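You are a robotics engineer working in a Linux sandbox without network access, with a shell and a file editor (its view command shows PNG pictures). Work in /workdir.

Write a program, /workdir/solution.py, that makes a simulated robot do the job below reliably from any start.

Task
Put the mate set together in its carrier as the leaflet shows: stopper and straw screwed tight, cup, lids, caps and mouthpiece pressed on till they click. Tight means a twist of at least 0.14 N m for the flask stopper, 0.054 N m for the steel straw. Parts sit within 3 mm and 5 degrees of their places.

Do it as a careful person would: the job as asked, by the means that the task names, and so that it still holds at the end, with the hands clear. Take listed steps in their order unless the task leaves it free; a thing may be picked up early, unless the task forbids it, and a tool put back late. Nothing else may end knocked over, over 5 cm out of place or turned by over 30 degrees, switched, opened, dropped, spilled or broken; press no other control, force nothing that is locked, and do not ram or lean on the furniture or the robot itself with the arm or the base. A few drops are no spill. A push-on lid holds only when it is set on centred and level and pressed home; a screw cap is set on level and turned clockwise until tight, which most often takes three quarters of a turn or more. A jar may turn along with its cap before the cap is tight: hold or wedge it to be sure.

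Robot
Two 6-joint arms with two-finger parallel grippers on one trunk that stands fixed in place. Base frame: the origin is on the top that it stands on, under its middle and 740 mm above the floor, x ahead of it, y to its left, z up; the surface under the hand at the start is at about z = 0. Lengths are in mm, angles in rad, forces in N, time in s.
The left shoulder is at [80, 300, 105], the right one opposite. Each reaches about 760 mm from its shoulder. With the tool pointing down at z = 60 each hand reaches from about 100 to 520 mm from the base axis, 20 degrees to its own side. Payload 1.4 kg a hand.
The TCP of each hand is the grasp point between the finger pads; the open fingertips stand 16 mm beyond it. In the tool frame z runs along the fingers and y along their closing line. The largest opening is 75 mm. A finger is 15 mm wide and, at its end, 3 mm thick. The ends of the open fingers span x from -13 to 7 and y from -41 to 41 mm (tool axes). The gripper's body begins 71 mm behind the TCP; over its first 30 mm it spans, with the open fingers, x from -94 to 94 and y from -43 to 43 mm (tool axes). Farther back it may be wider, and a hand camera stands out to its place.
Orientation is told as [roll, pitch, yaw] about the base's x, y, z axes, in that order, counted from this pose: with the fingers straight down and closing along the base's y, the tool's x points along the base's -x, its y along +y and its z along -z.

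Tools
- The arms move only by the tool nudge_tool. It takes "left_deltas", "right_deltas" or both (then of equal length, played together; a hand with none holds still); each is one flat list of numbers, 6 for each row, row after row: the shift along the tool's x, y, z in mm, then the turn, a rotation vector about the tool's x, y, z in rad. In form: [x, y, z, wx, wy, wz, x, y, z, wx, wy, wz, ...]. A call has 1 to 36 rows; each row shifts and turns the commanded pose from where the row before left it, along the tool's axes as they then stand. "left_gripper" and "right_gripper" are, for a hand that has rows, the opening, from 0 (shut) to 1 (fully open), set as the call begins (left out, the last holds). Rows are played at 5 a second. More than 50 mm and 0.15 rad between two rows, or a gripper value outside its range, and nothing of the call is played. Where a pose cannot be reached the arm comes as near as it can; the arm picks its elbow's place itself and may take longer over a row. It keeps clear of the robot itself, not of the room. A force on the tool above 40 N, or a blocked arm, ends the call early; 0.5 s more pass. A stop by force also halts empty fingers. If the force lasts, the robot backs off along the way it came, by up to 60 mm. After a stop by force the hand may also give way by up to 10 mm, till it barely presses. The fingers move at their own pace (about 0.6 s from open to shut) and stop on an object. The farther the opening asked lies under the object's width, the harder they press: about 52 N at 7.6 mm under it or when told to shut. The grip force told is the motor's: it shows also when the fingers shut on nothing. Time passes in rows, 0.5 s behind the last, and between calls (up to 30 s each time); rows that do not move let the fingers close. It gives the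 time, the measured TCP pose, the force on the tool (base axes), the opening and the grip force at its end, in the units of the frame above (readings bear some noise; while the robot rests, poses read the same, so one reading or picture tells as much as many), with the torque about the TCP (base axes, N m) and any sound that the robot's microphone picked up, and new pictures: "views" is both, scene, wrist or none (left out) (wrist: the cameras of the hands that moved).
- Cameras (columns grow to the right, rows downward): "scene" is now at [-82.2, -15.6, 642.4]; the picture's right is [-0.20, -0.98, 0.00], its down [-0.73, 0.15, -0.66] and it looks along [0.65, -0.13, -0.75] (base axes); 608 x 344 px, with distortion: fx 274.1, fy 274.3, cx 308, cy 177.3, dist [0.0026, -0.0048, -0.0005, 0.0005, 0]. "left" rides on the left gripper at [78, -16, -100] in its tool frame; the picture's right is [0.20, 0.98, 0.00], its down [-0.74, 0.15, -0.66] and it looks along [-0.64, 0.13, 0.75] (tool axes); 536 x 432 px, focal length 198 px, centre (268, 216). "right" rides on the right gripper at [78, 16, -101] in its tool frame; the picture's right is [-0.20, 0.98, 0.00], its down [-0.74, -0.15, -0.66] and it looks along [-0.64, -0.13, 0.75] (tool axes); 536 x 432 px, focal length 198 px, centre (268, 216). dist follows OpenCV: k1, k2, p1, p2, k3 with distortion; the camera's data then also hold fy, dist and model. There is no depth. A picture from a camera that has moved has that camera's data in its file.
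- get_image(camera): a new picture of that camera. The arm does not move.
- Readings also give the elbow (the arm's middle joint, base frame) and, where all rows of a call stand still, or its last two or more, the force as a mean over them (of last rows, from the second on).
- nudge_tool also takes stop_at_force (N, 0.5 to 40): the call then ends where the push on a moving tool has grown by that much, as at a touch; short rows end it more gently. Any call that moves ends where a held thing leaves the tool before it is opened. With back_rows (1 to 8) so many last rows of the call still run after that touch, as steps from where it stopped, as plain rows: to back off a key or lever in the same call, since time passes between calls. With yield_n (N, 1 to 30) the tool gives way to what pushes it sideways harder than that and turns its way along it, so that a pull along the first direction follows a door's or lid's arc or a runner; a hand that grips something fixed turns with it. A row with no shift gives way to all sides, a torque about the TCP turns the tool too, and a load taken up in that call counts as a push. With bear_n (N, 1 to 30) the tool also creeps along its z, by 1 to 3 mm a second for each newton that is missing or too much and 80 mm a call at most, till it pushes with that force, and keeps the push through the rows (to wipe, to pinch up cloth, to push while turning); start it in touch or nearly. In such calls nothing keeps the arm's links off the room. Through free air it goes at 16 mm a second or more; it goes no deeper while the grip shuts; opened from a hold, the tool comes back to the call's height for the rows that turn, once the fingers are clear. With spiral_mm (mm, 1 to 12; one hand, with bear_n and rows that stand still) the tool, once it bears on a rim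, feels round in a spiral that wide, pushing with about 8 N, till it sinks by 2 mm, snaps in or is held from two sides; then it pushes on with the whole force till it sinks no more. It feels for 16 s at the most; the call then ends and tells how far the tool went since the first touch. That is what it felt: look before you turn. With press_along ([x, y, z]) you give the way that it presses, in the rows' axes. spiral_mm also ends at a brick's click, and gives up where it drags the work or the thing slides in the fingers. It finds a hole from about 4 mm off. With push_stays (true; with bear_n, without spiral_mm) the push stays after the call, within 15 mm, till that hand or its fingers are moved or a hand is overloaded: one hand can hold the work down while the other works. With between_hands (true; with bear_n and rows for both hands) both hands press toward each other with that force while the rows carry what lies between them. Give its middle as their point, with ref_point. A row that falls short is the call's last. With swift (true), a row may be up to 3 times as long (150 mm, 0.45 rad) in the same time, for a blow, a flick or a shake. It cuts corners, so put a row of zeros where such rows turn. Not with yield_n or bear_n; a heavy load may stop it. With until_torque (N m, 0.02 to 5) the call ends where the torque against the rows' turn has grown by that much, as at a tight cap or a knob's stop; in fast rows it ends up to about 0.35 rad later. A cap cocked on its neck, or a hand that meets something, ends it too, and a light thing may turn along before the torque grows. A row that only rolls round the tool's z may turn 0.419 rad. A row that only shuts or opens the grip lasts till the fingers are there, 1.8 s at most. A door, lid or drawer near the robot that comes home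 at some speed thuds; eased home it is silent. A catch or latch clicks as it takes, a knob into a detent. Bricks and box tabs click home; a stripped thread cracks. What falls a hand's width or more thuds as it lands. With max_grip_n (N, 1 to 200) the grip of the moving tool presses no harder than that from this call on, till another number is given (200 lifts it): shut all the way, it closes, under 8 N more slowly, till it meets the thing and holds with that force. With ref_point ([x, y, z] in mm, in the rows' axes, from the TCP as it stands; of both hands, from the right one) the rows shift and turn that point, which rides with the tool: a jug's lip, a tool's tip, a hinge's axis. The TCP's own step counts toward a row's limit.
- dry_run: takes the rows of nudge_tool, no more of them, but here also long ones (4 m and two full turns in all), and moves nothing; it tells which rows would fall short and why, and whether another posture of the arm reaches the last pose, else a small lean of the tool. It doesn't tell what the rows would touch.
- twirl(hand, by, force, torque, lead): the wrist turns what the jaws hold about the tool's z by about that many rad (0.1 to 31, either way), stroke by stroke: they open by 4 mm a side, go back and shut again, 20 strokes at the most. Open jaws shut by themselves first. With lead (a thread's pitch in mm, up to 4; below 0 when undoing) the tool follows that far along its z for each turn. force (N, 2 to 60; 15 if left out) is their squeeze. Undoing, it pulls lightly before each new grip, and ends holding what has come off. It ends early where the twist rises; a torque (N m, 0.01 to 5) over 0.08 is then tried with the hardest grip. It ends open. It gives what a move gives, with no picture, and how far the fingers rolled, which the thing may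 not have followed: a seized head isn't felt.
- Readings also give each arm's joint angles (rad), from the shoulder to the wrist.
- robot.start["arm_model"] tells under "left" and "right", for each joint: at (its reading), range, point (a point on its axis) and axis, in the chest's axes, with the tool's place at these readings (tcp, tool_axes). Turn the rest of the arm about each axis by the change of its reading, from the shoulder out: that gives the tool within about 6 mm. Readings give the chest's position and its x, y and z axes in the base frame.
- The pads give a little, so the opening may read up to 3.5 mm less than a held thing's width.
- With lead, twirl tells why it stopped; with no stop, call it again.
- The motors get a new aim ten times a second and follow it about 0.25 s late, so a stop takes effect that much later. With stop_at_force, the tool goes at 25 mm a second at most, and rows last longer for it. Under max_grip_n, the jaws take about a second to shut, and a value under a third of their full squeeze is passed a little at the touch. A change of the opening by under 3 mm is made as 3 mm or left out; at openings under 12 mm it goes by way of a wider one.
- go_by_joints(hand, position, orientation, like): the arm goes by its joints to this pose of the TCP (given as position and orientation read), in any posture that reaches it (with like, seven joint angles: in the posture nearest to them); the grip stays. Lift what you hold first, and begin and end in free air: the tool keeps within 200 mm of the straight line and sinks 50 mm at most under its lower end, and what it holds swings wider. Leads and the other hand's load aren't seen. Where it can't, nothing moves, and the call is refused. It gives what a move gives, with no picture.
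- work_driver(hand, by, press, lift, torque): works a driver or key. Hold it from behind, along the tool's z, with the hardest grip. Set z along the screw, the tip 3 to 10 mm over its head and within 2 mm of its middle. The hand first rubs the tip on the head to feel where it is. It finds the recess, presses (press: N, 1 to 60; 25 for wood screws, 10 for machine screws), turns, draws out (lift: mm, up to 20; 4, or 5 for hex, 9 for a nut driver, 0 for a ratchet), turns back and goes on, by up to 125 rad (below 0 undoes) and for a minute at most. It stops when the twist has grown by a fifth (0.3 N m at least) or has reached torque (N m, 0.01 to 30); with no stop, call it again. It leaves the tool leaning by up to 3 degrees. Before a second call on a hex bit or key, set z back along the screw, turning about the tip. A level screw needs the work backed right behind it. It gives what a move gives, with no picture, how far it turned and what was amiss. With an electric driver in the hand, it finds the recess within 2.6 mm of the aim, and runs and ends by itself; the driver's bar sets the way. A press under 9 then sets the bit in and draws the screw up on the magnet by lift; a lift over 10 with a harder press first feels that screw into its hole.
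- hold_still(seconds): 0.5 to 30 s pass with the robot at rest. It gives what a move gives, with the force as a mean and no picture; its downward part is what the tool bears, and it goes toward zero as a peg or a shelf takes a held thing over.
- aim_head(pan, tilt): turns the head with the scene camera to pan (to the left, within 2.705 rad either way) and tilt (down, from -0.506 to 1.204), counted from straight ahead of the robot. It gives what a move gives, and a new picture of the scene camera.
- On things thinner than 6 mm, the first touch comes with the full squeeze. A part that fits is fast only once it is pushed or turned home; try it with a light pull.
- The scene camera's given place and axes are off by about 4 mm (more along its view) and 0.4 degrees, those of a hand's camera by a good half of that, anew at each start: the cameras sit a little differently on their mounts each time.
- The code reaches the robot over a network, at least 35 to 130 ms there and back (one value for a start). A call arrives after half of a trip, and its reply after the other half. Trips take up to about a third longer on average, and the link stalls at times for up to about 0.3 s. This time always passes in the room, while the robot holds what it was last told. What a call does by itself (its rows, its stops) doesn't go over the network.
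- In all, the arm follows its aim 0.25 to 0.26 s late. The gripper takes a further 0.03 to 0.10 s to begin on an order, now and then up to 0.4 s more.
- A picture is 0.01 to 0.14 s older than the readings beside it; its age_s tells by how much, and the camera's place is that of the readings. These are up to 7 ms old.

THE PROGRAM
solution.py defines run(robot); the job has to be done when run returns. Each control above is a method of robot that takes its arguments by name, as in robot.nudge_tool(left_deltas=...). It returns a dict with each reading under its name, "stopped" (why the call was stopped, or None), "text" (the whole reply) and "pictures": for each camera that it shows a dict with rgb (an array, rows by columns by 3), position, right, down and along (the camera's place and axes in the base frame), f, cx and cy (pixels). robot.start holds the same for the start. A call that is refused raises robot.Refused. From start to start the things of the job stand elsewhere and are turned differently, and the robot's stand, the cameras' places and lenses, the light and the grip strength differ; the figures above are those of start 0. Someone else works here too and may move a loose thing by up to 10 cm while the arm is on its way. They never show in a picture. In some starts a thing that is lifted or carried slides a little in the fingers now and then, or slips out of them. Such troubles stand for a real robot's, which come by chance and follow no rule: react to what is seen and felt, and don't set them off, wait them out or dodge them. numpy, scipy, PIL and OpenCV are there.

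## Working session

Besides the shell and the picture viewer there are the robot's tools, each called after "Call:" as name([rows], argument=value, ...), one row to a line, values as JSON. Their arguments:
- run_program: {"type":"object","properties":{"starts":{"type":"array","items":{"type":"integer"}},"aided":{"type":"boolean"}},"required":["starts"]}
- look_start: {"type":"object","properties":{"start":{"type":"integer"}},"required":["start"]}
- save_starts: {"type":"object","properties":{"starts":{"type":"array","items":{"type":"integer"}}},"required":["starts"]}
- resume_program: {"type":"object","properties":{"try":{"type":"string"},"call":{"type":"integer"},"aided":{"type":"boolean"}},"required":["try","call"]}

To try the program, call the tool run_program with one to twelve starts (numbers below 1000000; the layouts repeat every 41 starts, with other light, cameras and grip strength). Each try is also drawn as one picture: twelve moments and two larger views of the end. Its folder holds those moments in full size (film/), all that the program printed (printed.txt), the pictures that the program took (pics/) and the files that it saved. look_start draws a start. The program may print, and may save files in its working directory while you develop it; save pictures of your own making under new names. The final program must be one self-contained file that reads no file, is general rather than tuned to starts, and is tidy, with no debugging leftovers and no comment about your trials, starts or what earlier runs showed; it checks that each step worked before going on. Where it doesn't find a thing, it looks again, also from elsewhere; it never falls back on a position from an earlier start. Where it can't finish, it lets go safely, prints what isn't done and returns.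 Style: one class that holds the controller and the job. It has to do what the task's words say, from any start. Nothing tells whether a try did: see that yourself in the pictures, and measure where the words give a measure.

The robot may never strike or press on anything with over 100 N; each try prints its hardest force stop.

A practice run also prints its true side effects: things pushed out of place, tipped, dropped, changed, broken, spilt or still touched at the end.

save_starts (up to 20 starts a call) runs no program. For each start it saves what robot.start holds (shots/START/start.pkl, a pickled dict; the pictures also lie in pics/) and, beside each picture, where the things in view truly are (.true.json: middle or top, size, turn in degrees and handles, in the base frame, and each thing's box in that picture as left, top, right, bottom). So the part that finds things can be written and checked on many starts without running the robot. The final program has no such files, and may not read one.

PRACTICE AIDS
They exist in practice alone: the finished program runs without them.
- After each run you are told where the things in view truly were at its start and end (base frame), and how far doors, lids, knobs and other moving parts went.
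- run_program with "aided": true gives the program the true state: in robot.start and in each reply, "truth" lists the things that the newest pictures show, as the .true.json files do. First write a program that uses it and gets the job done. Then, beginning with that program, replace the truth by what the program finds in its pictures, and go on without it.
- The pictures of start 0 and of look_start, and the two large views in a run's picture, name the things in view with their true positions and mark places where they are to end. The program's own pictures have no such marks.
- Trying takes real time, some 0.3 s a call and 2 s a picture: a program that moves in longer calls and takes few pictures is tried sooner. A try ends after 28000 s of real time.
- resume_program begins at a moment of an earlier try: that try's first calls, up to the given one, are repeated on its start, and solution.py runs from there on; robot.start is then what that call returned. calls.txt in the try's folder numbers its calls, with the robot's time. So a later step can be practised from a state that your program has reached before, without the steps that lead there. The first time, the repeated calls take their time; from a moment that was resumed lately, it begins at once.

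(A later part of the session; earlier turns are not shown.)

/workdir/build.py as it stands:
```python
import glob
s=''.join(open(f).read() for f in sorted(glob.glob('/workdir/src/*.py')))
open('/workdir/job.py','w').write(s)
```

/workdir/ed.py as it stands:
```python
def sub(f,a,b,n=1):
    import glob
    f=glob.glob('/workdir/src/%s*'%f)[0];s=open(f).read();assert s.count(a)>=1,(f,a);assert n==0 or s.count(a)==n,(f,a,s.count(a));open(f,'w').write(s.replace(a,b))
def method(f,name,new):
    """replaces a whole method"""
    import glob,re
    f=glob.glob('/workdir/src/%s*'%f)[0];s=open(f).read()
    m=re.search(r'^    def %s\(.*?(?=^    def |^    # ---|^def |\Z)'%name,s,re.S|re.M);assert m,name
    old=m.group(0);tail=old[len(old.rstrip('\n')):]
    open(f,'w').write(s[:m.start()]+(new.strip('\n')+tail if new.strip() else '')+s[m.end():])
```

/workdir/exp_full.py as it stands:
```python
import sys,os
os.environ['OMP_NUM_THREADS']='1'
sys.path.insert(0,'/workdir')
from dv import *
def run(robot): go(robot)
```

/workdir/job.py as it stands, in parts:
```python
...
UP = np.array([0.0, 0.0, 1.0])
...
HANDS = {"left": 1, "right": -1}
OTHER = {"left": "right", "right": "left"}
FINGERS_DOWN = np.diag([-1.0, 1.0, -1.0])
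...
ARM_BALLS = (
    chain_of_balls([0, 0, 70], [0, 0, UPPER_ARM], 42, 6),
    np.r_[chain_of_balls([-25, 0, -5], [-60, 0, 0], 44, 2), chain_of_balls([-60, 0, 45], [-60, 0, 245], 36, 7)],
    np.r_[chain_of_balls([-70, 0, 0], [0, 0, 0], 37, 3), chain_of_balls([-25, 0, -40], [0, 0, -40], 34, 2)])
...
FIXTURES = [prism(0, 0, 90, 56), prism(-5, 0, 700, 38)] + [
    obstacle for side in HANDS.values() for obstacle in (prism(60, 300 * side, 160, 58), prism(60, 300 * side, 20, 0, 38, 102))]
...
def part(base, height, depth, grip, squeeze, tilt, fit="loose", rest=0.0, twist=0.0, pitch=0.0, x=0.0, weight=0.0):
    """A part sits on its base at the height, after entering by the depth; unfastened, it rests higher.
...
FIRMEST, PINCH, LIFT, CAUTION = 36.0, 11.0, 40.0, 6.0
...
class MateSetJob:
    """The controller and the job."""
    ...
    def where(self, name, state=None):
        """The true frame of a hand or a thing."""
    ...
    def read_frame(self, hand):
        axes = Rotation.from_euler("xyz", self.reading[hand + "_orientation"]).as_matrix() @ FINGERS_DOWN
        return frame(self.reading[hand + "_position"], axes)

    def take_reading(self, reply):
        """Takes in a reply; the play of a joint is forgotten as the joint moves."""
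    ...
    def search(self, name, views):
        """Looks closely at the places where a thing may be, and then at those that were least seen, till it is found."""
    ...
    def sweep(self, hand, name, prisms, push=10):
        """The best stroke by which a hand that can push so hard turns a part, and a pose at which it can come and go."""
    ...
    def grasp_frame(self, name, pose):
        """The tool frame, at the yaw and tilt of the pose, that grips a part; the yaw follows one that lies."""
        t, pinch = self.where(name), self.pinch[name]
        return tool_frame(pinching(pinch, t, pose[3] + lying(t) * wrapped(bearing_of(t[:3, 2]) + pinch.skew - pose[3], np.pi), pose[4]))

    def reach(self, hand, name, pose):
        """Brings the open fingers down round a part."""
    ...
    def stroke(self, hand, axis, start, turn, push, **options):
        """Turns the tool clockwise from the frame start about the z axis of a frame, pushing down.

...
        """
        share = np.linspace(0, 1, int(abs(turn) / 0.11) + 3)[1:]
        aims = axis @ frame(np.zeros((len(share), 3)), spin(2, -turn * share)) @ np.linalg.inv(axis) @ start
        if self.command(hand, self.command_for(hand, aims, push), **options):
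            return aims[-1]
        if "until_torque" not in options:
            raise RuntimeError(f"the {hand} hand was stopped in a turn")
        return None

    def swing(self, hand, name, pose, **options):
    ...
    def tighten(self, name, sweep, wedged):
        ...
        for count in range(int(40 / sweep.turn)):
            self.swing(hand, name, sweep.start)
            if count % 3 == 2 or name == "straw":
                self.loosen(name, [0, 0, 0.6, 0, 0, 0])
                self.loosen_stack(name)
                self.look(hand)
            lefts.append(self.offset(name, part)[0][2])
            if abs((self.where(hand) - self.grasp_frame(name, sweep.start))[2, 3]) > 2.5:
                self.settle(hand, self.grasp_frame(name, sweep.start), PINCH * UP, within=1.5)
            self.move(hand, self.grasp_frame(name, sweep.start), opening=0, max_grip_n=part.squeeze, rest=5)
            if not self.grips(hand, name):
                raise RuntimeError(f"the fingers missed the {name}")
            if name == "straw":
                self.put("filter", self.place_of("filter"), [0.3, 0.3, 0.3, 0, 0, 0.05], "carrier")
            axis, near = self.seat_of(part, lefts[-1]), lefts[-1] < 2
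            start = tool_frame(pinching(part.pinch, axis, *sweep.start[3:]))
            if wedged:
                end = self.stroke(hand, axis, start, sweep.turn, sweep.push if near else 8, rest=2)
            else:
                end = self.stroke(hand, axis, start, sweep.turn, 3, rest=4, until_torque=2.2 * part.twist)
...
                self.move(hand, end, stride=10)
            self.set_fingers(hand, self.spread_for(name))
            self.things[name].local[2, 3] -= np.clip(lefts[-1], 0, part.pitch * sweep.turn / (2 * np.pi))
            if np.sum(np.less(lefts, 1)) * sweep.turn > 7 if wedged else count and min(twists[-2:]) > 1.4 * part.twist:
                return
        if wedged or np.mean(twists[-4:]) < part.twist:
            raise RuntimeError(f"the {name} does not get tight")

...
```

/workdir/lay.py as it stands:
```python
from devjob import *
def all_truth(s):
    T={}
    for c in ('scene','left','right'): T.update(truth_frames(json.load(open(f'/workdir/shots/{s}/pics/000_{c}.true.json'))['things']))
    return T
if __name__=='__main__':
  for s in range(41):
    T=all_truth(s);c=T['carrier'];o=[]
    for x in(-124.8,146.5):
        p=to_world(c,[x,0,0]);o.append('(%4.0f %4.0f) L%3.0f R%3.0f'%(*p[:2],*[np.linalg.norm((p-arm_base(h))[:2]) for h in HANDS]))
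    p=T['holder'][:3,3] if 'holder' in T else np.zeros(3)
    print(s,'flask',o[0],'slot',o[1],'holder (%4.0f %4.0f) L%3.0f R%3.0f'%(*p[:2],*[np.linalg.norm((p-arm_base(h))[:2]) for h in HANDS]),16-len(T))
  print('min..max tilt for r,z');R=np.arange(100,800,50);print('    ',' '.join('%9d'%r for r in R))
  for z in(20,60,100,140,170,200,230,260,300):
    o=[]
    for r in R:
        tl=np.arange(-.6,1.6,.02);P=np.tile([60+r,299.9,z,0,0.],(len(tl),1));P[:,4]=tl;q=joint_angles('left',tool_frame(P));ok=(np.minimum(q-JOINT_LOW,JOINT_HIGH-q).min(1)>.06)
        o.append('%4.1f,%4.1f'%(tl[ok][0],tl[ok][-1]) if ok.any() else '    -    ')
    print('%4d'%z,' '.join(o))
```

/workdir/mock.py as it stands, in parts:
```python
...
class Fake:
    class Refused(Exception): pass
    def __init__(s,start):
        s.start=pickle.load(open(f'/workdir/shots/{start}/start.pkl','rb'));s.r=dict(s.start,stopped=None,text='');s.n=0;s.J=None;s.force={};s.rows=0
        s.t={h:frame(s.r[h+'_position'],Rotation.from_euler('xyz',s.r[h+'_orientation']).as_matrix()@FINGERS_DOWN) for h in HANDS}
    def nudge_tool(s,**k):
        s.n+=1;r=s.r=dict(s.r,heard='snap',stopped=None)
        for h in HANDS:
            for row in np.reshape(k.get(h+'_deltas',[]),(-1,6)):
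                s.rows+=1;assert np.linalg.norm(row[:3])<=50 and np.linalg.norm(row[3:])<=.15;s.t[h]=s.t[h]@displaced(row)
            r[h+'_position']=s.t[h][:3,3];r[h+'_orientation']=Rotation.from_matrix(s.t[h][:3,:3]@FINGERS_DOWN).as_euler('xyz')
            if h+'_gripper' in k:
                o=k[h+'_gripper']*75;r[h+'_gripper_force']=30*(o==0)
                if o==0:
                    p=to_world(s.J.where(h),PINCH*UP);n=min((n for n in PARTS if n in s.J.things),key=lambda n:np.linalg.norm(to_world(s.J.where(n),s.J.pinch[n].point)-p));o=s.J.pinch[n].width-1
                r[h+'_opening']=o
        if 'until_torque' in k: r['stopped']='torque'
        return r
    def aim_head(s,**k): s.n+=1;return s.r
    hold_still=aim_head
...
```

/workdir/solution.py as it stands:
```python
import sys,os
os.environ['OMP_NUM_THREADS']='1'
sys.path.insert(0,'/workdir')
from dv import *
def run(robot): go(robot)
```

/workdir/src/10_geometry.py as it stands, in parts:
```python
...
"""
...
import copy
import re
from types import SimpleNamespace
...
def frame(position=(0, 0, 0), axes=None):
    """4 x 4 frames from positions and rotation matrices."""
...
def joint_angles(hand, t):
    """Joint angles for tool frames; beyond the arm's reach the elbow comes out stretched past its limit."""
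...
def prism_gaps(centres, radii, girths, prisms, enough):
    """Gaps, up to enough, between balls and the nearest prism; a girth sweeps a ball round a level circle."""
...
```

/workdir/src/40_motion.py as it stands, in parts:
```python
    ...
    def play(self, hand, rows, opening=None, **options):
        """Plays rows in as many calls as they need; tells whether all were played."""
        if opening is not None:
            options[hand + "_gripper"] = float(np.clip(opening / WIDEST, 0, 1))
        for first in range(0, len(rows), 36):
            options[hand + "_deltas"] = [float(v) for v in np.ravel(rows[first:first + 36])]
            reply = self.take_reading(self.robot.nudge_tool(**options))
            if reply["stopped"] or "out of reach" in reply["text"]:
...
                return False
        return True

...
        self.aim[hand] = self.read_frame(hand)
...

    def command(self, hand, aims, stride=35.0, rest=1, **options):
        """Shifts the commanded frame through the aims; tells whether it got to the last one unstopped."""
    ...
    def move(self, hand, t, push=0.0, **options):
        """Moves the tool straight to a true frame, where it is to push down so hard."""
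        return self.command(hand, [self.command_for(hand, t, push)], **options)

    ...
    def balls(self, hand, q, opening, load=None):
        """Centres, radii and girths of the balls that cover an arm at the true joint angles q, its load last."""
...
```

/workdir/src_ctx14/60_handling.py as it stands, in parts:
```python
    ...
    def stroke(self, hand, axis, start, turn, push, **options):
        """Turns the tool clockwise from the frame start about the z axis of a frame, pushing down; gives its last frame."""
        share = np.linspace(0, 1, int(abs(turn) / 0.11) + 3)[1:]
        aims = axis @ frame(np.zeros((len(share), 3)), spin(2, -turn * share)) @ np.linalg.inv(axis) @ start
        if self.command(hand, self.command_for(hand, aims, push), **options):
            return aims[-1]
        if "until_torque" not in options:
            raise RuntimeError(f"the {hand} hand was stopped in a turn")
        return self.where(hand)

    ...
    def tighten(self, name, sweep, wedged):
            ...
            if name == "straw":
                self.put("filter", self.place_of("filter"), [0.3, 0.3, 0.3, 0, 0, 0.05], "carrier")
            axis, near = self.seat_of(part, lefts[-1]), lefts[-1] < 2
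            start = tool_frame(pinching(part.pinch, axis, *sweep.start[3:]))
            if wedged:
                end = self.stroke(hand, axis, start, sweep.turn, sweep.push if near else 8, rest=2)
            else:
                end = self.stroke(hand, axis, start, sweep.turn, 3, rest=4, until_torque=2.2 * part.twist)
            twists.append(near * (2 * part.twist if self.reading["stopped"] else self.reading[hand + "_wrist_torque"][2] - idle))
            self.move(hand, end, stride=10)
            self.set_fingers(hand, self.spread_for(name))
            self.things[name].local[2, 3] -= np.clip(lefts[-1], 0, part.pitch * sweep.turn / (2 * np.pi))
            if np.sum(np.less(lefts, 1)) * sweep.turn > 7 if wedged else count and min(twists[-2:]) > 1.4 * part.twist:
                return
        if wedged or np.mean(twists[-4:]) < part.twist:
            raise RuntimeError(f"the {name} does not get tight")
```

```bash
cd /workdir && cp exp_full.py solution.py && cat > /tmp/t.py <<'E'
import sys;sys.path.insert(0,'/workdir')
from ed import *
sub('40','''            if reply["stopped"] or "out of reach" in reply["text"]:
                self.aim[hand] = self.read_frame(hand)
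                return False
        return True
''','''            if reply["stopped"] or "out of reach" in reply["text"]:
                self.anchor(hand)
                return False
        return True

    def anchor(self, hand):
        """Commands a hand to where it is, so that its command is known again."""
        self.aim[hand] = self.read_frame(hand)
        position, orientation, angles = (self.reading[f"{hand}_{key}"] for key in ("position", "orientation", "joint angles"))
        with contextlib.suppress(self.robot.Refused):
            self.take_reading(self.robot.go_by_joints(hand=hand, position=position, orientation=orientation, like=angles))
''')
sub('40','''            self.aim[hand] = self.read_frame(hand)
            self.command(hand, aims[-1:])''','''            self.anchor(hand)
            self.command(hand, aims[-1:])''')
sub('10','import copy\n','import contextlib\nimport copy\n')
sub('60','''        """Turns the tool clockwise from the frame start about the z axis of a frame, pushing down; gives its last frame."""
''','''        """Turns the tool clockwise from the frame start about the z axis of a frame, pushing down.

        Gives its last frame, or None if it was stopped by the twist.
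        """
''')
sub('60','''            raise RuntimeError(f"the {hand} hand was stopped in a turn")
        return self.where(hand)
''','''            raise RuntimeError(f"the {hand} hand was stopped in a turn")
        return None
''')
sub('60','''            twists.append(near * (2 * part.twist if self.reading["stopped"] else self.reading[hand + "_wrist_torque"][2] - idle))
            self.move(hand, end, stride=10)
''','''            twists.append(near * (2 * part.twist if end is None else self.reading[hand + "_wrist_torque"][2] - idle))
            if end is not None:
                self.move(hand, end, stride=10)
''')
sub('60','''self.grasp_frame(name, sweep.start), PINCH * UP, within=1.5, tries=2)''','''self.grasp_frame(name, sweep.start), PINCH * UP, within=1.5)''')
E
python /tmp/t.py && python build.py && sed -i 's/^    hold_still=aim_head/    hold_still=aim_head\n    def go_by_joints(s,**k): s.n+=1;s.r=dict(s.r,stopped=None);return s.r/' mock.py && cat > /tmp/t2.py <<'E'
import sys;sys.path.insert(0,'/workdir')
from vz import *
J=MateSetJob(Rb);seen=set()
for d in sorted(glob.glob('runs/0[23]*')):
    try: R=open(d+'/replies.txt').read().splitlines()
    except: continue
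    for l in R:
        m=re.search(r"(left|right) hand out of reach.{0,200}?(the arm would meet the robot's body|would meet the other arm|would meet [^;]*); short by ([0-9.]+)",l)
        if not m: continue
        h=m.group(1);g=lambda h,k:eval(re.search(h+'_'+k+r' (\[.*?\])',l).group(1))
        T={x:frame(g(x,'position'),Rotation.from_euler('xyz',g(x,'orientation')).as_matrix()@FINGERS_DOWN) for x in HANDS};q=joint_angles(h,T[h])
        key=(d,h,tuple((q*3).round()))
        if key in seen: continue
        seen.add(key)
        c,r,_=J.balls(h,q,float(re.search(h+r'_opening ([0-9.]+)',l).group(1)));up=len(ARM_BALLS[0]);first=sum(map(len,ARM_BALLS))
        fx=[(prism_gaps(c[up:],r[up:],0,[p],200).min(),k,up+np.argmin(prism_gaps(c[up:],r[up:],0,[p],200))) for k,p in enumerate(FIXTURES)]
        own=np.linalg.norm(c[first:,None]-c[None,:up],axis=-1)-r[first:,None]-r[:up];own2=np.linalg.norm(c[first:,None]-c[None,up:up+9],axis=-1)-r[first:,None]-r[up:up+9]
        c2,r2,_=J.balls(OTHER[h],joint_angles(OTHER[h],T[OTHER[h]]),75);oth=(np.linalg.norm(c[:,None]-c2,axis=-1)-r[:,None]-r2).min()
        b=min(fx);print(d[5:],l.split()[0],h,m.group(2)[-12:],m.group(3),'q',q,'fix %.0f #%d ball %d'%b,c[b[2]].round(),'own %.0f fore %.0f other %.0f'%(own.min(),own2.min(),oth))
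print(first,len(c))
E
python /tmp/t2.py | cut -c1-200
```

```text
024_start7 273 right he other arm 6.0 q [ 1.15 -0.23  1.66  1.49 -0.01 -0.07] fix 89 #1 ball 94 [130. -41. 304.] own 56 fore 33 other 7
025_start2 1027 right he other arm 13.0 q [1.41 0.15 1.39 1.17 0.74 1.02] fix 21 #1 ball 103 [ 65.  40. 232.] own 209 fore 28 other 48
028_start19 161 left he other arm 3.0 q [-1.42  0.72  0.6   0.84 -0.2  -0.23] fix 37 #1 ball 10 [105.  15. 389.] own 216 fore 33 other 26
034_start60 630 right robot's body 4.0 q [ 0.72 -0.58  2.41  0.68 -0.24 -0.28] fix 24 #4 ball 103 [ 141. -235.  137.] own 61 fore 33 other 53
036_start88 915 left robot's body 3.0 q [-0.92 -0.49  2.66  0.33  0.02 -0.03] fix 27 #3 ball 103 [109. 199.  68.] own 95 fore 33 other 363
20 104
```

```bash
cd /workdir && ls && wc -l src/*.py && python build.py && cat solution.py && python mock.py smoke | cut -c1-120 | tail -2; python mock.py 3 | cut -c1-160 | tail -5
```

```text
__pycache__
ba.py
ba2.py
ba_out.pkl
ba_prep.py
ba_views.pkl
build.py
carfit.pkl
carfit.py
closeup.py
dev.py
devjob.py
dv.py
ed.py
errfit.py
errfit2.py
exp_drop.py
exp_full.py
fall.py
fingerfit.py
hues.py
job.py
kin.py
lay.py
lg.sh
mem.txt
mock.py
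mont.py
msum.py
o1.txt
o2.txt
ov.py
pics
r2.sh
replay.py
rp.py
runs
rv.sh
shapefit.py
shapes.txt
shapes_fit.txt
shots
solution.py
src
src_ctx10
src_ctx11
src_ctx12
src_ctx14
src_ctx8
src_ctx9
start0
t1.py
t10.py
t11.py
t12.py
t13.py
t14.py
t15.py
t16.py
t17.py
t18.py
t19.py
t2.py
t20.py
t3.py
t4.py
t4h.py
t5.py
t6.py
t7.py
t8.py
t9.py
tab.py
tab2.py
v
vis.py
vs.py
vz.py
   243 src/10_geometry.py
   229 src/20_shapes.py
   112 src/22_parts.py
   177 src/25_pictures.py
   132 src/30_state.py
   238 src/40_motion.py
   437 src/50_seeing.py
   246 src/55_plans.py
   348 src/60_handling.py
   117 src/80_job.py
  2279 total
import sys,os
os.environ['OMP_NUM_THREADS']='1'
sys.path.insert(0,'/workdir')
from dv import *
def run(robot): go(robot)
    12 identify flask 1 views [(67, 0, 0), (25, 90, 17), (-1, 90, -71)]  

3 The mate set is put together.
    sti:R5/13 yti:L2/11 ffl:L6/14 ffi:R3/13 mcu:L3/14 sst:R4/13 (r2.0) sst:R6/13 (l1.6h) yli:R4/13 gli:L2/10 scu:L6/8 mmo:R4/13 yca:R2/14 gca:R4/13 256 2521 cal
```

```bash
cd /workdir && cat src/10_geometry.py src/20_shapes.py
```

```text
"""Puts the mate set together in its carrier, in the order of the leaflet.

One Kalman filter holds the errors of both arms, of the three cameras and the places of all things.  It is fed by
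fitting the known shapes of the things to the edges in the pictures.  Hand poses are (x, y, z, yaw, tilt) in the
corrected base frame; lengths are in mm and angles in rad.
"""
import contextlib
import copy
import re
from types import SimpleNamespace

import cv2
import numpy as np
from scipy.linalg import block_diag
from scipy.spatial import ConvexHull
from scipy.spatial.transform import Rotation

DEG = np.pi / 180
UP = np.array([0.0, 0.0, 1.0])
CIRCLE = np.array([[np.cos(angle), np.sin(angle), 0] for angle in np.arange(12) * np.pi / 6])


# ---------------------------------------------------------------------------------------------------------- geometry

def unit(v):
    return v / (np.linalg.norm(v, axis=-1, keepdims=True) + 1e-12)


def spin(axis, angle):
    """Rotation matrices about the x (0), y (1) or z (2) axis."""
    i, j = (axis + 1) % 3, (axis + 2) % 3
    m = np.zeros(np.shape(angle) + (3, 3))
    m[..., axis, axis] = 1
    m[..., i, i] = m[..., j, j] = np.cos(angle)
    m[..., j, i] = np.sin(angle)
    m[..., i, j] = -m[..., j, i]
    return m


def frame(position=(0, 0, 0), axes=None):
    """4 x 4 frames from positions and rotation matrices."""
    position = np.asarray(position, float)
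    t = np.zeros(position.shape[:-1] + (4, 4))
    t[..., :3, :3] = np.eye(3) if axes is None else axes
    t[..., :3, 3] = position
    t[..., 3, 3] = 1
    return t


def standing(x, y, yaw=0.0):
    return frame([x, y, 0], spin(2, yaw))


def displaced(step):
    """The frames of shifts followed by rotation vectors."""
    return frame(step[..., :3], Rotation.from_rotvec(step[..., 3:]).as_matrix())


def rotation_vector(axes):
    return Rotation.from_matrix(axes).as_rotvec()


def to_world(t, points):
    return np.asarray(points, float) @ t[:3, :3].T + t[:3, 3]


def to_local(t, points):
    return (np.asarray(points, float) - t[:3, 3]) @ t[:3, :3]


def heading(t):
    return np.arctan2(t[1, 0], t[0, 0])


def bearing_of(place):
    return float(np.arctan2(place[1], place[0]))


def wrapped(angle, period=2 * np.pi):
    return (angle + period / 2) % period - period / 2


def squared_up(axes):
    u, _, v = np.linalg.svd(axes)
    return u @ v


def corners(low, high):
    return np.array([[x, y, z] for x in (low[0], high[0]) for y in (low[1], high[1]) for z in (low[2], high[2])], float)


# --------------------------------------------------------------------------------------------------------- the robot

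HANDS = {"left": 1, "right": -1}
OTHER = {"left": "right", "right": "left"}
FINGERS_DOWN = np.diag([-1.0, 1.0, -1.0])
UPPER_ARM, FOREARM, CRANK = 264.0, np.hypot(245, 60), np.arctan2(60, 245)
WRIST_LINK, TOOL_OFFSET = 74.0, np.array([44.0, 0.0, 166.3])
JOINT_LOW = np.array([-2.0, -1.536, 0.35, -1.536, -1.536, -2.059])
JOINT_HIGH = np.array([2.0, 2.059, 3.054, 1.536, 1.536, 2.059])
STIFFNESS = np.array([80, 80, 80, 10, 10, 10]) * 1000.0
BACKLASH = np.array([0.008, 0.02, 0.02, 0.018, 0.012, 0.01])
WIDEST = 75.0
MOUNTS = {hand: frame([78, -16 * side, -100.5], squared_up(np.array(
    [[0.202 * side, 0.979, 0], [-0.739, 0.152 * side, -0.657], [-0.643, 0.133 * side, 0.754]]).T))
    for hand, side in HANDS.items()}


def arm_base(hand):
    return np.array([60.0, 299.9 * HANDS[hand], 105.0])


def sided(hand, poses):
    """Poses that are given for the left hand, for either hand."""
    return poses * [1, HANDS[hand], 1, HANDS[hand], 1]


def tool_frame(pose):
    """Tool frames of poses (x, y, z, yaw, tilt); the tilt swings the fingers from straight down toward the yaw."""
    pose = np.asarray(pose, float)
    return frame(pose[..., :3], spin(2, pose[..., 3]) @ spin(1, -pose[..., 4]) @ FINGERS_DOWN)


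def pose_of(t):
    yaw = np.arctan2(-t[0, 1], t[1, 1])
    along = t[0, 2] * np.cos(yaw) + t[1, 2] * np.sin(yaw)
    return np.r_[t[:3, 3], yaw, np.arctan2(along, -t[2, 2])]


def link_frames(hand, q):
    """Frames of the upper arm, the forearm, the wrist and the tool at the joint angles q."""
    swing = spin(2, q[..., 0])
    pitch = np.cumsum(q[..., 1:4], axis=-1)
    upper, fore, wrist = (swing @ spin(1, pitch[..., k]) for k in range(3))
    shoulder = arm_base(hand) + 20 * swing[..., 0]
    elbow = shoulder + UPPER_ARM * upper[..., 2]
    knuckle = elbow + fore @ [-60, 0, 245] + WRIST_LINK * wrist[..., 2]
    tool = wrist @ spin(0, q[..., 4]) @ spin(2, q[..., 5])
    return frame(shoulder, upper), frame(elbow, fore), frame(knuckle, wrist), frame(knuckle + tool @ TOOL_OFFSET, tool)


def joint_angles(hand, t):
    """Joint angles for tool frames; beyond the arm's reach the elbow comes out stretched past its limit."""
    knuckle = t[..., :3, 3] - t[..., :3, :3] @ TOOL_OFFSET - arm_base(hand)
    swing = np.arctan2(knuckle[..., 1], knuckle[..., 0])
    m = spin(2, -swing) @ t[..., :3, :3]
    pitch = np.arctan2(m[..., 0, 2], m[..., 2, 2]) % (2 * np.pi)
    out = np.hypot(knuckle[..., 0], knuckle[..., 1]) - 20 - WRIST_LINK * np.sin(pitch)
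    up = knuckle[..., 2] - WRIST_LINK * np.cos(pitch)
    bend = np.arccos(np.clip((out ** 2 + up ** 2 - UPPER_ARM ** 2 - FOREARM ** 2) / (2 * UPPER_ARM * FOREARM), -1, 1))
    lift = np.arctan2(out, up) - np.arctan2(FOREARM * np.sin(bend), UPPER_ARM + FOREARM * np.cos(bend))
    return np.stack([swing, lift, bend + CRANK, pitch - lift - bend - CRANK, -np.arcsin(np.clip(m[..., 1, 2], -1, 1)),
                     np.arctan2(m[..., 1, 0], m[..., 1, 1])], -1)


def deflections(hand, q):
    """How far the command must lie from the joint angles q for each newton that the TCP pushes down."""
    heights = link_frames(hand, q[..., None, :] + 1e-4 * np.eye(7, 6))[3][..., 2, 3]
    return (heights[..., 6:] - heights[..., :6]) / 1e-4 / STIFFNESS


def gravity_loads(q):
    """The share of a typical load that each joint bears at the joint angles q."""
    pitch = np.cumsum(q[..., 1:4], axis=-1)
    wrist, elbow = np.sin(pitch[..., 2]), np.sin(pitch[..., 1] - CRANK)
    none = np.zeros_like(wrist)
    return np.stack([none, 1.6 * np.sin(pitch[..., 0]) + elbow + 0.2 * wrist - 1.5, elbow + 0.2 * wrist - 1,
                     wrist - 0.4, np.tanh(8 * np.sin(q[..., 4])), none], -1)


def chain_of_balls(start, end, radius, count):
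    return np.c_[np.linspace(start, end, count), np.full(count, radius)]


ARM_BALLS = (
    chain_of_balls([0, 0, 70], [0, 0, UPPER_ARM], 42, 6),
    np.r_[chain_of_balls([-25, 0, -5], [-60, 0, 0], 44, 2), chain_of_balls([-60, 0, 45], [-60, 0, 245], 36, 7)],
    np.r_[chain_of_balls([-70, 0, 0], [0, 0, 0], 37, 3), chain_of_balls([-25, 0, -40], [0, 0, -40], 34, 2)])
FINGER_BALLS = np.array([
    [6, 1.5, 12, 2.5], [0, 1.5, 14, 2.5], [-8, 1.5, 9, 2.5], [6, 2, 3, 3], [-4, 2, 2, 3], [-16, 2, -1, 3],
    [5, 3, -6, 3.5], [-8, 2.5, -8, 3.5], [-21, 2.5, -10, 3.5], [4, 4, -15, 4.5], [-11, 4, -17, 4.5], [-27, 4, -19, 4.5],
    [3, 6, -25, 6.5], [-13, 6, -27, 6.5], [-32, 6, -29, 6.5], [1, 9, -37, 9], [-18, 9, -39, 9], [-38, 9, -41, 9],
    [-1, 12, -54, 12.5], [-20, 12, -56, 12.5], [-38, 12, -58, 12.5], [-56, 12, -62, 12.5], [2, 17, -69, 9],
    [-70, 17, -70, 10], [-85, 17, -74, 10]], float)
PALM_BALLS = np.array([[x, y, -78, 14] for x in (-4, -23, -43, -63, -82) for y in (-38, -19, 0, 19, 38)]
                      + [[-44, 0, -108, 33], [-44, 0, -138, 33]], float)
FINGER_BLOCKS = (
    np.array([[9, 0, 13], [0, 0, 17], [-9, 0, 11], [-20, 0, -2], [9, 2, 13], [0, 3, 17], [9, 7.5, -13], [9, 0, -13],
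              [-27, 4, -13], [-27, 0, -13]], float),
    np.array([[9, 7.5, -13], [9, 0, -13], [-27, 4, -13], [-27, 0, -13], [10, 24, -54], [10, 3, -56], [10, 24, -72],
              [10, 3, -72], [-68, 0, -72], [-68, 24, -72], [-46, 0, -37]], float))


def hand_blocks(hand, opening):
    """Convex blocks that make up the gripper, in the tool frame."""
    half = opening / 2
    fingers = [(block + [0, half, 0]) * [1, side, 1] for block in FINGER_BLOCKS for side in (1, -1)]
    palm = [corners([-88, -52, -88], [-10, 44, -65]), corners([-40, -24 - half, -77], [8, 36 - half, -64]),
            corners([-92, half - 36, -77], [-40, 24 + half, -64]), corners([-75, -36, -166], [-12, 32, -86])]
    return fingers + [block * [1, -HANDS[hand], 1] for block in palm]


def hand_balls(hand, opening):
    """Balls (x, y, z, radius) that cover the gripper and its camera, in the tool frame."""
    finger = FINGER_BALLS + [0, opening / 2, 0, 0]
    lens = MOUNTS[hand][:3, 3] - 10 * MOUNTS[hand][:3, 2]
    return np.r_[finger, finger * [1, -1, 1, 1], PALM_BALLS, chain_of_balls([-10, 0, -132], lens, 9, 6), [np.r_[lens, 22]]]


def prism(x, y, top, radius=0.0, length=0.0, width=0.0, yaw=0.0, foot=-1000.0):
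    """An upright obstacle whose plan is a rectangle of these half sides, grown by the radius."""
    return [x, y, np.cos(yaw), np.sin(yaw), length, width, radius, foot, top]


def prism_gaps(centres, radii, girths, prisms, enough):
    """Gaps, up to enough, between balls and the nearest prism; a girth sweeps a ball round a level circle."""
    points = centres.reshape(-1, 3)
    radii, girths = (np.broadcast_to(v, centres.shape[:-1]).ravel() for v in (radii, girths))
    gaps = np.full(len(points), enough, float)
    prisms = np.reshape(prisms, (-1, 9))
    reach = radii + girths + enough
    low, high = points.T - reach, points.T + reach
    span = np.hypot(prisms[:, 4], prisms[:, 5]) + prisms[:, 6]
    first, last = np.c_[prisms[:, :2] - span[:, None], prisms[:, 7]], np.c_[prisms[:, :2] + span[:, None], prisms[:, 8]]
    for k in np.flatnonzero((first < high.max(1)).all(1) & (last > low.min(1)).all(1)):
        near = np.flatnonzero((low[2] < last[k, 2]) & (low[1] < last[k, 1]) & (high[1] > first[k, 1])
                              & (low[0] < last[k, 0]) & (high[0] > first[k, 0]))
        if len(near):
            x, y, cos, sin, length, width, rounding, foot, top = prisms[k]
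            dx, dy, z = (points[near] - [x, y, 0]).T
            along, across = np.abs(dx * cos + dy * sin) - length, np.abs(dy * cos - dx * sin) - width
            level = np.hypot(np.maximum(along, 0), np.maximum(across, 0)) + np.minimum(np.maximum(along, across), 0)
            level, height = level - rounding - girths[near], np.maximum(z - top, foot - z)
            gap = np.hypot(np.maximum(level, 0), np.maximum(height, 0)) + np.minimum(np.maximum(level, height), 0)
            gaps[near] = np.minimum(gaps[near], gap - radii[near])
    return gaps.reshape(centres.shape[:-1])


BODY_BALLS = np.concatenate([chain_of_balls([0, 0, 10], [0, 0, 60], 56, 2), chain_of_balls([0, 0, 90], [-160, 0, 480], 28, 14)]
                            + [chain_of_balls([60, 300 * side, 20], [70, 300 * side, 125], 50, 4) for side in HANDS.values()])
PLAY = np.array([0.15, 0.15, 0.2, 0.2, 0.2, 0.15]) * DEG
FIXTURES = [prism(0, 0, 90, 56), prism(-5, 0, 700, 38)] + [
    obstacle for side in HANDS.values() for obstacle in (prism(60, 300 * side, 160, 58), prism(60, 300 * side, 20, 0, 38, 102))]

# -------------------------------------------------------------------------------------------------------- the things

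STUFFS = ("any", "steel", "mirror", "white", "black", "red", "green", "yellow", "blue", "olive", "brass", "teak", "pine", "edge", "speck")


def edge_samples(points, tangents, normals, inward, stuffs, marked):
    """Rows of point, tangent, normal and way into each of the two faces, their stuffs, and whether the crease shows."""
    columns = [points, tangents, normals[0], inward[0], normals[1], inward[1], [STUFFS.index(s) for s in stuffs], [marked]]
    return np.concatenate([np.broadcast_to(c, (len(points), np.shape(c)[-1])) for c in columns], 1)


def ring_samples(before, at, after, stuffs, centre=(0, 0, 0)):
    """Samples of the circle at a corner (radius, height) of an outline that has the material on its left."""
    angle = np.linspace(0, 2 * np.pi, int(14 + 0.9 * at[0]), endpoint=False) + at[1]
    out = np.c_[np.cos(angle), np.sin(angle), 0 * angle]
    first, second = unit(np.subtract(at, before)), unit(np.subtract(after, at))
    return edge_samples(centre + at[0] * out + at[1] * UP, np.cross(UP, out),
                        [way[1] * out - way[0] * UP for way in (first, second)],
                        [way[0] * out + way[1] * UP for way in (-first, second)],
                        stuffs, first @ second < 0.3 or stuffs[0] != stuffs[1])


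def block_samples(points, stuff, pitch):
    """Samples of the edges of the convex hull of the points."""
    hull = ConvexHull(points)
    samples = []
    for face, (triangle, neighbours) in enumerate(zip(hull.simplices, hull.neighbors)):
        for k, other in enumerate(neighbours):
            normals = hull.equations[[face, other], :3]
            if other > face and normals[0] @ normals[1] < 0.98:
                a, b = points[np.delete(triangle, k)]
                count = int(np.linalg.norm(b - a) / pitch) + 1
                inward = unit(normals * (normals[0] @ normals[1]) - normals[::-1])
                samples.append(edge_samples(a + (b - a) * (np.arange(count)[:, None] + 0.5) / count, unit(b - a), normals,
                                            inward, (stuff, stuff), normals[0] @ normals[1] < 0.3))
    return np.concatenate(samples)


def border_samples(path, normal, stuffs, pitch):
    """Samples of a path on a face with this normal that has the first stuff on its left, the second on its right."""
    samples = []
    for a, b in zip(np.array(path[:-1], float), np.array(path[1:], float)):
        count, left = int(np.linalg.norm(b - a) / pitch), unit(np.cross(normal, b - a))
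        points = a + (b - a) * (np.arange(count)[:, None] + 1) / (count + 1)
        samples.append(edge_samples(points, unit(b - a), [normal, normal], [left, -left], stuffs, True))
    return np.concatenate(samples)


def patch_samples(t, length, width, stuffs, pitch):
    """Samples of a rectangle of these half sides in the plane of the frame t, with the first stuff inside."""
    path = to_world(t, [[x * length, y * width, 0] for x, y in ((1, 1), (-1, 1), (-1, -1), (1, -1), (1, 1))])
    return border_samples(path, t[:3, 2], stuffs, pitch)


def planes_of(points):
    return np.unique(ConvexHull(points).equations.round(6), axis=0)


def shape(outline=(), blocks=(), stuff="any", marks=(), pitch=9.0, prisms=None, probe=None):
    """A thing made of a turned part, outlined by rows (radius, height, stuff from there on), and of convex blocks."""
    profile = np.array([row[:2] for row in outline], float).reshape(-1, 2)
    samples = list(marks) + [ring_samples(a[:2], b[:2], c[:2], (a[2], b[2]))
                             for a, b, c in zip(outline, outline[1:], outline[2:]) if b[2] != "any" or min(a[0], c[0]) > 0]
    solids = [planes_of(block) for block in blocks]
    for block in blocks:
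        rows = block_samples(block, stuff, pitch)
        for planes in solids:
            for face in (6, 12):
                probes = rows[:, :3] + 0.3 * rows[:, face:face + 3] + rows[:, face + 3:face + 6]
                rows = rows[(probes @ planes[:, :3].T + planes[:, 3]).max(1) > 0]
        samples.append(rows)
    edges = np.concatenate(samples)
    radius, height = np.hypot(edges[:, 0], edges[:, 1]).max(), edges[:, 2].max()
    return SimpleNamespace(profile=profile, stuffs=[row[2] for row in outline[:-1]], blocks=blocks, solids=solids, edges=edges,
                           radius=radius, height=height, probe=probe, prisms=prisms or [prism(0, 0, height, radius)])


def plate(planes, outline):
    """The corners of an upright plate at these x, with an outline of rows (half width, height)."""
    return np.array([[x, side * y, z] for x in planes for side in (1, -1) for y, z in outline], float)


def tin(colour, radius, height, label, bore):
    return shape([(0, 0, "steel"), (radius, 0, "steel"), (radius, 5.5, colour), (radius, label[0], "white"),
                  (radius, label[1], colour), (radius, height - 6, "steel"), (radius, height - 1.2, "steel"),
                  (radius - 1, height - 0.2, "steel"), (bore + 0.7, height - 0.2, "steel"), (bore, height - 1.2, "mirror"),
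                  (bore, height - 20, "any"), (0, height - 20)], probe=(colour, (0, 0, 22), (0.7 * radius,) * 2, radius))


def lid(colour, radius, shoulder, spout):
    return shape([(0, 0, colour), (radius - 3.5, 0, colour), (radius - 3.5, 6, colour), (radius, 6, colour), (radius, 16.1, colour),
                  (shoulder, 28.1, colour), (spout, 28.1, colour), (spout, 39.2, colour), (spout - 1, 40.2, colour),
                  (spout - 2.1, 40.2, "any"), (spout - 2.1, 25, "any"), (0, 25)], probe=(colour, (0, 0, 16), (radius,) * 2, 0))


def socket(bore, depth, stuff):
    """The start of the outline of a part that is open below."""
    return [(0, depth, "any"), (bore, depth, "any"), (bore, 0, stuff)]


def cap(colour, radius, bore):
    return shape(socket(bore, 11, colour) + [(radius, 0, colour), (radius, 15.3, colour), (radius - 1.5, 16.8, colour), (0, 16.8)],
                 probe=(colour, (0, 0, 9), (radius,) * 2, 0))


def open_fingers(side):
    """The outline of the open fingers as their own camera sees it."""
    lines = [([[-4.3, -36.6, 12.9], [-28.3, -37.5, -14.1], [-43.3, -38.1, -33.1]], -1),
             ([[7.7, -39.8, 9.9], [7.7, -43.9, -13.1], [8.7, -57.2, -48.1]], 1),
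             ([[-4.3, 36.7, 12.9], [-28.3, 37.7, -14.1], [-43.3, 38.7, -33.1]], 1),
             ([[7.7, 40.1, 9.9], [7.7, 44.2, -13.1], [8.7, 57.8, -48.1]], -1)]
    marks = []
    for line, way in lines:
        line, inward = np.multiply(line, [1, -side, 1]), [0, -side * way, 0]
        marks += [edge_samples(np.linspace(a, b, 12)[1:-1], unit(b - a), [[1, 0, 0], [-1, 0, 0]], [inward] * 2, ["steel"] * 2, False)
                  for a, b in zip(line, line[1:])]
    return shape(marks=marks)


DECK, SLOT = 36.1, 146.5
POCKETS = {"flask": (-124.8, 30.1), "yerba tin": (-46.4, 28.0), "sugar tin": (24.1, 23.1), "mate cup": (92.6, 25.7)}
YAWS = {"leaflet": (-2.1, -1.0)}
SHEET = frame([0, -94.5, 1], spin(0, 63.2 * DEG))
SHAPES = {
    "carrier": shape(
        blocks=[corners([-171, -47.8, 0], [171, 47.8, DECK])]
        + [plate((171 * end, 182 * end), [(47.8, 0), (47.8, 59), (36, 73)]) for end in (1, -1)],
        marks=[ring_samples((r + 1, DECK), (r, DECK), (r, 0), ("teak", "any"), (x, 0, 0)) for x, r in POCKETS.values()]
        + [patch_samples(frame([SLOT, 0, DECK]), 5.4, 12.4, ("any", "teak"), 3.5)],
        stuff="teak", pitch=11, probe=("teak", (0, 0, 25), (190, 55), 0),
        prisms=[prism(0, 0, DECK, 0, 182, 48), prism(176.5, 0, 74, 0, 5.5, 48), prism(-176.5, 0, 74, 0, 5.5, 48)]),
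    "leaflet": shape(
        blocks=[to_world(SHEET, corners([-210, 0, -2], [210, 295, 0]))], stuff="white", pitch=30, probe=("teak", (101, -73, 44), (95, 24), 0),
        marks=[patch_samples(SHEET @ frame([101, 48, 0]), 92, 24, ("teak", "white"), 9)],
        prisms=[prism(0, 0.25 * z, z + 30, 0, 210, 97 - 0.25 * z) for z in range(0, 260, 30)]),
    "holder": shape(
        blocks=[corners([-29.8, -74.4, 0], [29.8, 74.4, 29.6])], stuff="pine", probe=("pine", (0, 0, 18), (34, 80), 0),
        marks=[patch_samples(frame([0, 49.8, 29.6]), 5.8, 12.8, ("black", "pine"), 3)], prisms=[prism(0, 0, 30, 0, 30, 75)]),
    "flask": shape(
        [(0, 0, "steel"), (28.8, 0, "steel"), (28.8, 13.9, "red"), (28.8, 149.6, "steel"), (28.8, 155.8, "steel"),
         (22.4, 155.8, "steel"), (22.4, 182.8, "steel"), (20.4, 184.7, "steel"), (17, 184.7, "mirror"), (17, 150, "any"), (0, 150)],
        probe=("red", (0, 0, 70), (28, 28), 29)),
    "yerba tin": tin("green", 27, 99.5, (44, 76), 24),
    "sugar tin": tin("yellow", 22, 77.6, (34.6, 58.5), 19.6),
    "mate cup": shape(
        [(0, 0, "olive"), (23.7, 0, "olive"), (23.8, 24, "olive"), (26.9, 36, "olive"), (28.3, 48, "olive"), (28.2, 60, "olive"),
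         (26.2, 75.4, "steel"), (26.5, 85.4, "steel"), (24.5, 87.4, "steel"), (21.3, 87.4, "mirror"), (21.3, 30, "any"), (0, 30)],
        probe=("olive", (0, 0, 40), (26, 26), 27)),
    "green lid": lid("green", 26.9, 14.6, 9.45),
    "yellow lid": lid("yellow", 22, 12.1, 6.95),
    "stopper": shape(
        [(0, 0, "black"), (15.3, 0, "black"), (15.3, 13, "black"), (18.7, 13, "black"), (18.7, 26.5, "black"), (17.5, 30, "black"),
         (7.9, 30, "red"), (7.9, 30.6, "red"), (0, 30.6)], probe=("red", (0, 0, 30), (8, 8), 0)),
    "green cap": cap("green", 13.35, 9.7),
    "yellow cap": cap("yellow", 11, 7.2),
    "steel cup": shape(
        socket(23, 45, "black") + [(29, 0, "black"), (29, 3.8, "steel"), (29, 48.2, "steel"), (26, 52.6, "mirror"), (0, 52.6)],
        probe=("edge", (0, 0, 51), (27.5, 27.5), 0)),
    "filter": shape(
        [(0, 38, "steel"), (6.95, 38, "steel"), (6.95, 50.8, "steel"), (6.1, 51.6, "steel"), (4.05, 51.6, "black"), (4.05, 42, "any"), (0, 42)],
        blocks=[np.r_[plate((-3.2, 3.2), [(7.7, 0), (11.3, 4.9), (11.3, 29.5), (6, 38)]),
                      plate((-4.2, 4.2), [(7.2, 1), (10.3, 5.2), (10.3, 29.2), (5.5, 37)])]],
        stuff="steel", pitch=4, probe=("speck", (0, 0, 51), (5, 5), 0)),
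    "straw": shape(
        [(0, 0, "steel"), (3.95, 0, "steel"), (3.95, 65.3, "brass"), (7.2, 68.8, "brass"), (7.2, 86.9, "brass"), (3.95, 89.9, "steel"),
         (3.95, 111.7, "brass"), (5.9, 111.7, "brass"), (5.9, 114.8, "brass"), (3.95, 114.8, "steel"), (3.95, 126.5, "steel"),
         (3, 127.5, "steel"), (0, 127.5)], probe=("brass", (0, 0, 78), (7, 7), 7)),
    "mouthpiece": shape(socket(4.2, 12, "blue") + [(6.75, 0, "blue"), (6.75, 16.1, "blue"), (5, 24, "steel"), (0, 24)],
                        probe=("blue", (0, 0, 12), (7, 7), 0)),
    **{hand: open_fingers(side) for hand, side in HANDS.items()}}
STORED = {"straw": frame([0, 0, 8]), "mouthpiece": frame([0, -50, 30])}
ALIKE = (("carrier",), ("flask",), ("leaflet",), ("holder",), ("mate cup",), ("yerba tin", "green lid", "green cap"),
         ("sugar tin", "yellow lid", "yellow cap"), ("stopper",), ("steel cup",), ("filter",), ("mouthpiece",))
LANDMARKS = [name for group in ALIKE[:-3] for name in group]
SURE, FOUND, SEEN, GONE = 0.72, 0.6, 0.3, 0.22
TOUR = np.array([[330, 200, 250, -0.6, 0.5], [330, 90, 250, -1.3, 0.55], [380, 260, 250, 0.35, 0.62], [290, 480, 250, 0.55, 0.5]])
PARK = np.array([50, 785, 290, 1.6, 1.1])
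TABLE = np.array([[x, y, 20] for x in range(130, 680, 60) for y in range(-690, 700, 60)], float)


def contours(form, eye):
    """The edge samples of a shape that face an eye, given in the shape's frame, with its turned part's silhouette."""
    samples = [form.edges]
    out = unit(eye * [1, 1, 0])
    for (r0, z0), (r1, z1), stuff in zip(form.profile, form.profile[1:], form.stuffs):
        cosine = (r0 + (eye[2] - z0) * (r1 - r0) / max(z1 - z0, 1e-6)) / max(np.hypot(*eye[:2]), 1e-6)
        count = int((z1 - z0) / (2.2 + form.height / 40) + 0.5)
        if count > 0 and abs(cosine) < 0.97:
            for side in (1, -1):
                radial = cosine * out + side * np.sqrt(1 - cosine ** 2) * np.cross(UP, out)
                line = (r1 - r0) * radial + (z1 - z0) * UP
                normal = unit((z1 - z0) * radial - (r1 - r0) * UP)
                points = r0 * radial + z0 * UP + line * (np.arange(count)[:, None] + 0.5) / count
                samples.append(edge_samples(points, unit(line), [normal + 0.2 * unit(eye - points), normal - 0.2 * unit(eye - points)],
                                            [-normal, -normal], (stuff, stuff), False))
    samples = np.concatenate(samples)
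    sight = unit(eye - samples[:, :3])
    facing = np.c_[np.sum(samples[:, 6:9] * sight, 1), np.sum(samples[:, 12:15] * sight, 1)] > 0.02
    samples[:, 18:20] *= facing
    return samples[(facing[:, 0] != facing[:, 1]) | (facing.all(1) & (samples[:, 20] > 0))]


def behind_planes(planes, eye, points):
    """Whether the lines from the eye to the points pass through a convex block."""
    start = planes[:, :3] @ eye + planes[:, 3]
    rate = (points - eye) @ planes[:, :3].T + 1e-9
    share = -start / rate
    return np.where(rate < 0, share, 0).max(1).clip(0) < np.where(rate > 0, share, 1).min(1).clip(None, 1)


def behind_shape(form, eye, points):
    """Whether a shape hides the points from the eye; all in the shape's frame."""
    hidden = np.zeros(len(points), bool)
    for planes in form.solids:
        hidden |= behind_planes(planes, eye, points)
    if len(form.profile):
        (r0, z0), (r1, z1) = form.profile[:-1].T, form.profile[1:].T
        rise = np.where(z1 == z0, 1e-3, z1 - z0)
        ray = (points - eye)[:, :, None]
        radius, growth = r0 + (eye[2] - z0) * (r1 - r0) / rise, ray[:, 2] * (r1 - r0) / rise
        a = ray[:, 0] ** 2 + ray[:, 1] ** 2 - growth ** 2 + 1e-9
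        b = ray[:, 0] * eye[0] + ray[:, 1] * eye[1] - radius * growth
        root = b ** 2 - a * (eye[0] ** 2 + eye[1] ** 2 - radius ** 2)
        for sign in (1, -1):
            share = (sign * np.sqrt(np.abs(root)) - b) / a
            part = (eye[2] + share * ray[:, 2] - z0) / rise
            hidden |= ((root > 0) & (share > 0) & (share < 1) & (part >= 0) & (part <= 1)).any(1)
    return hidden
```

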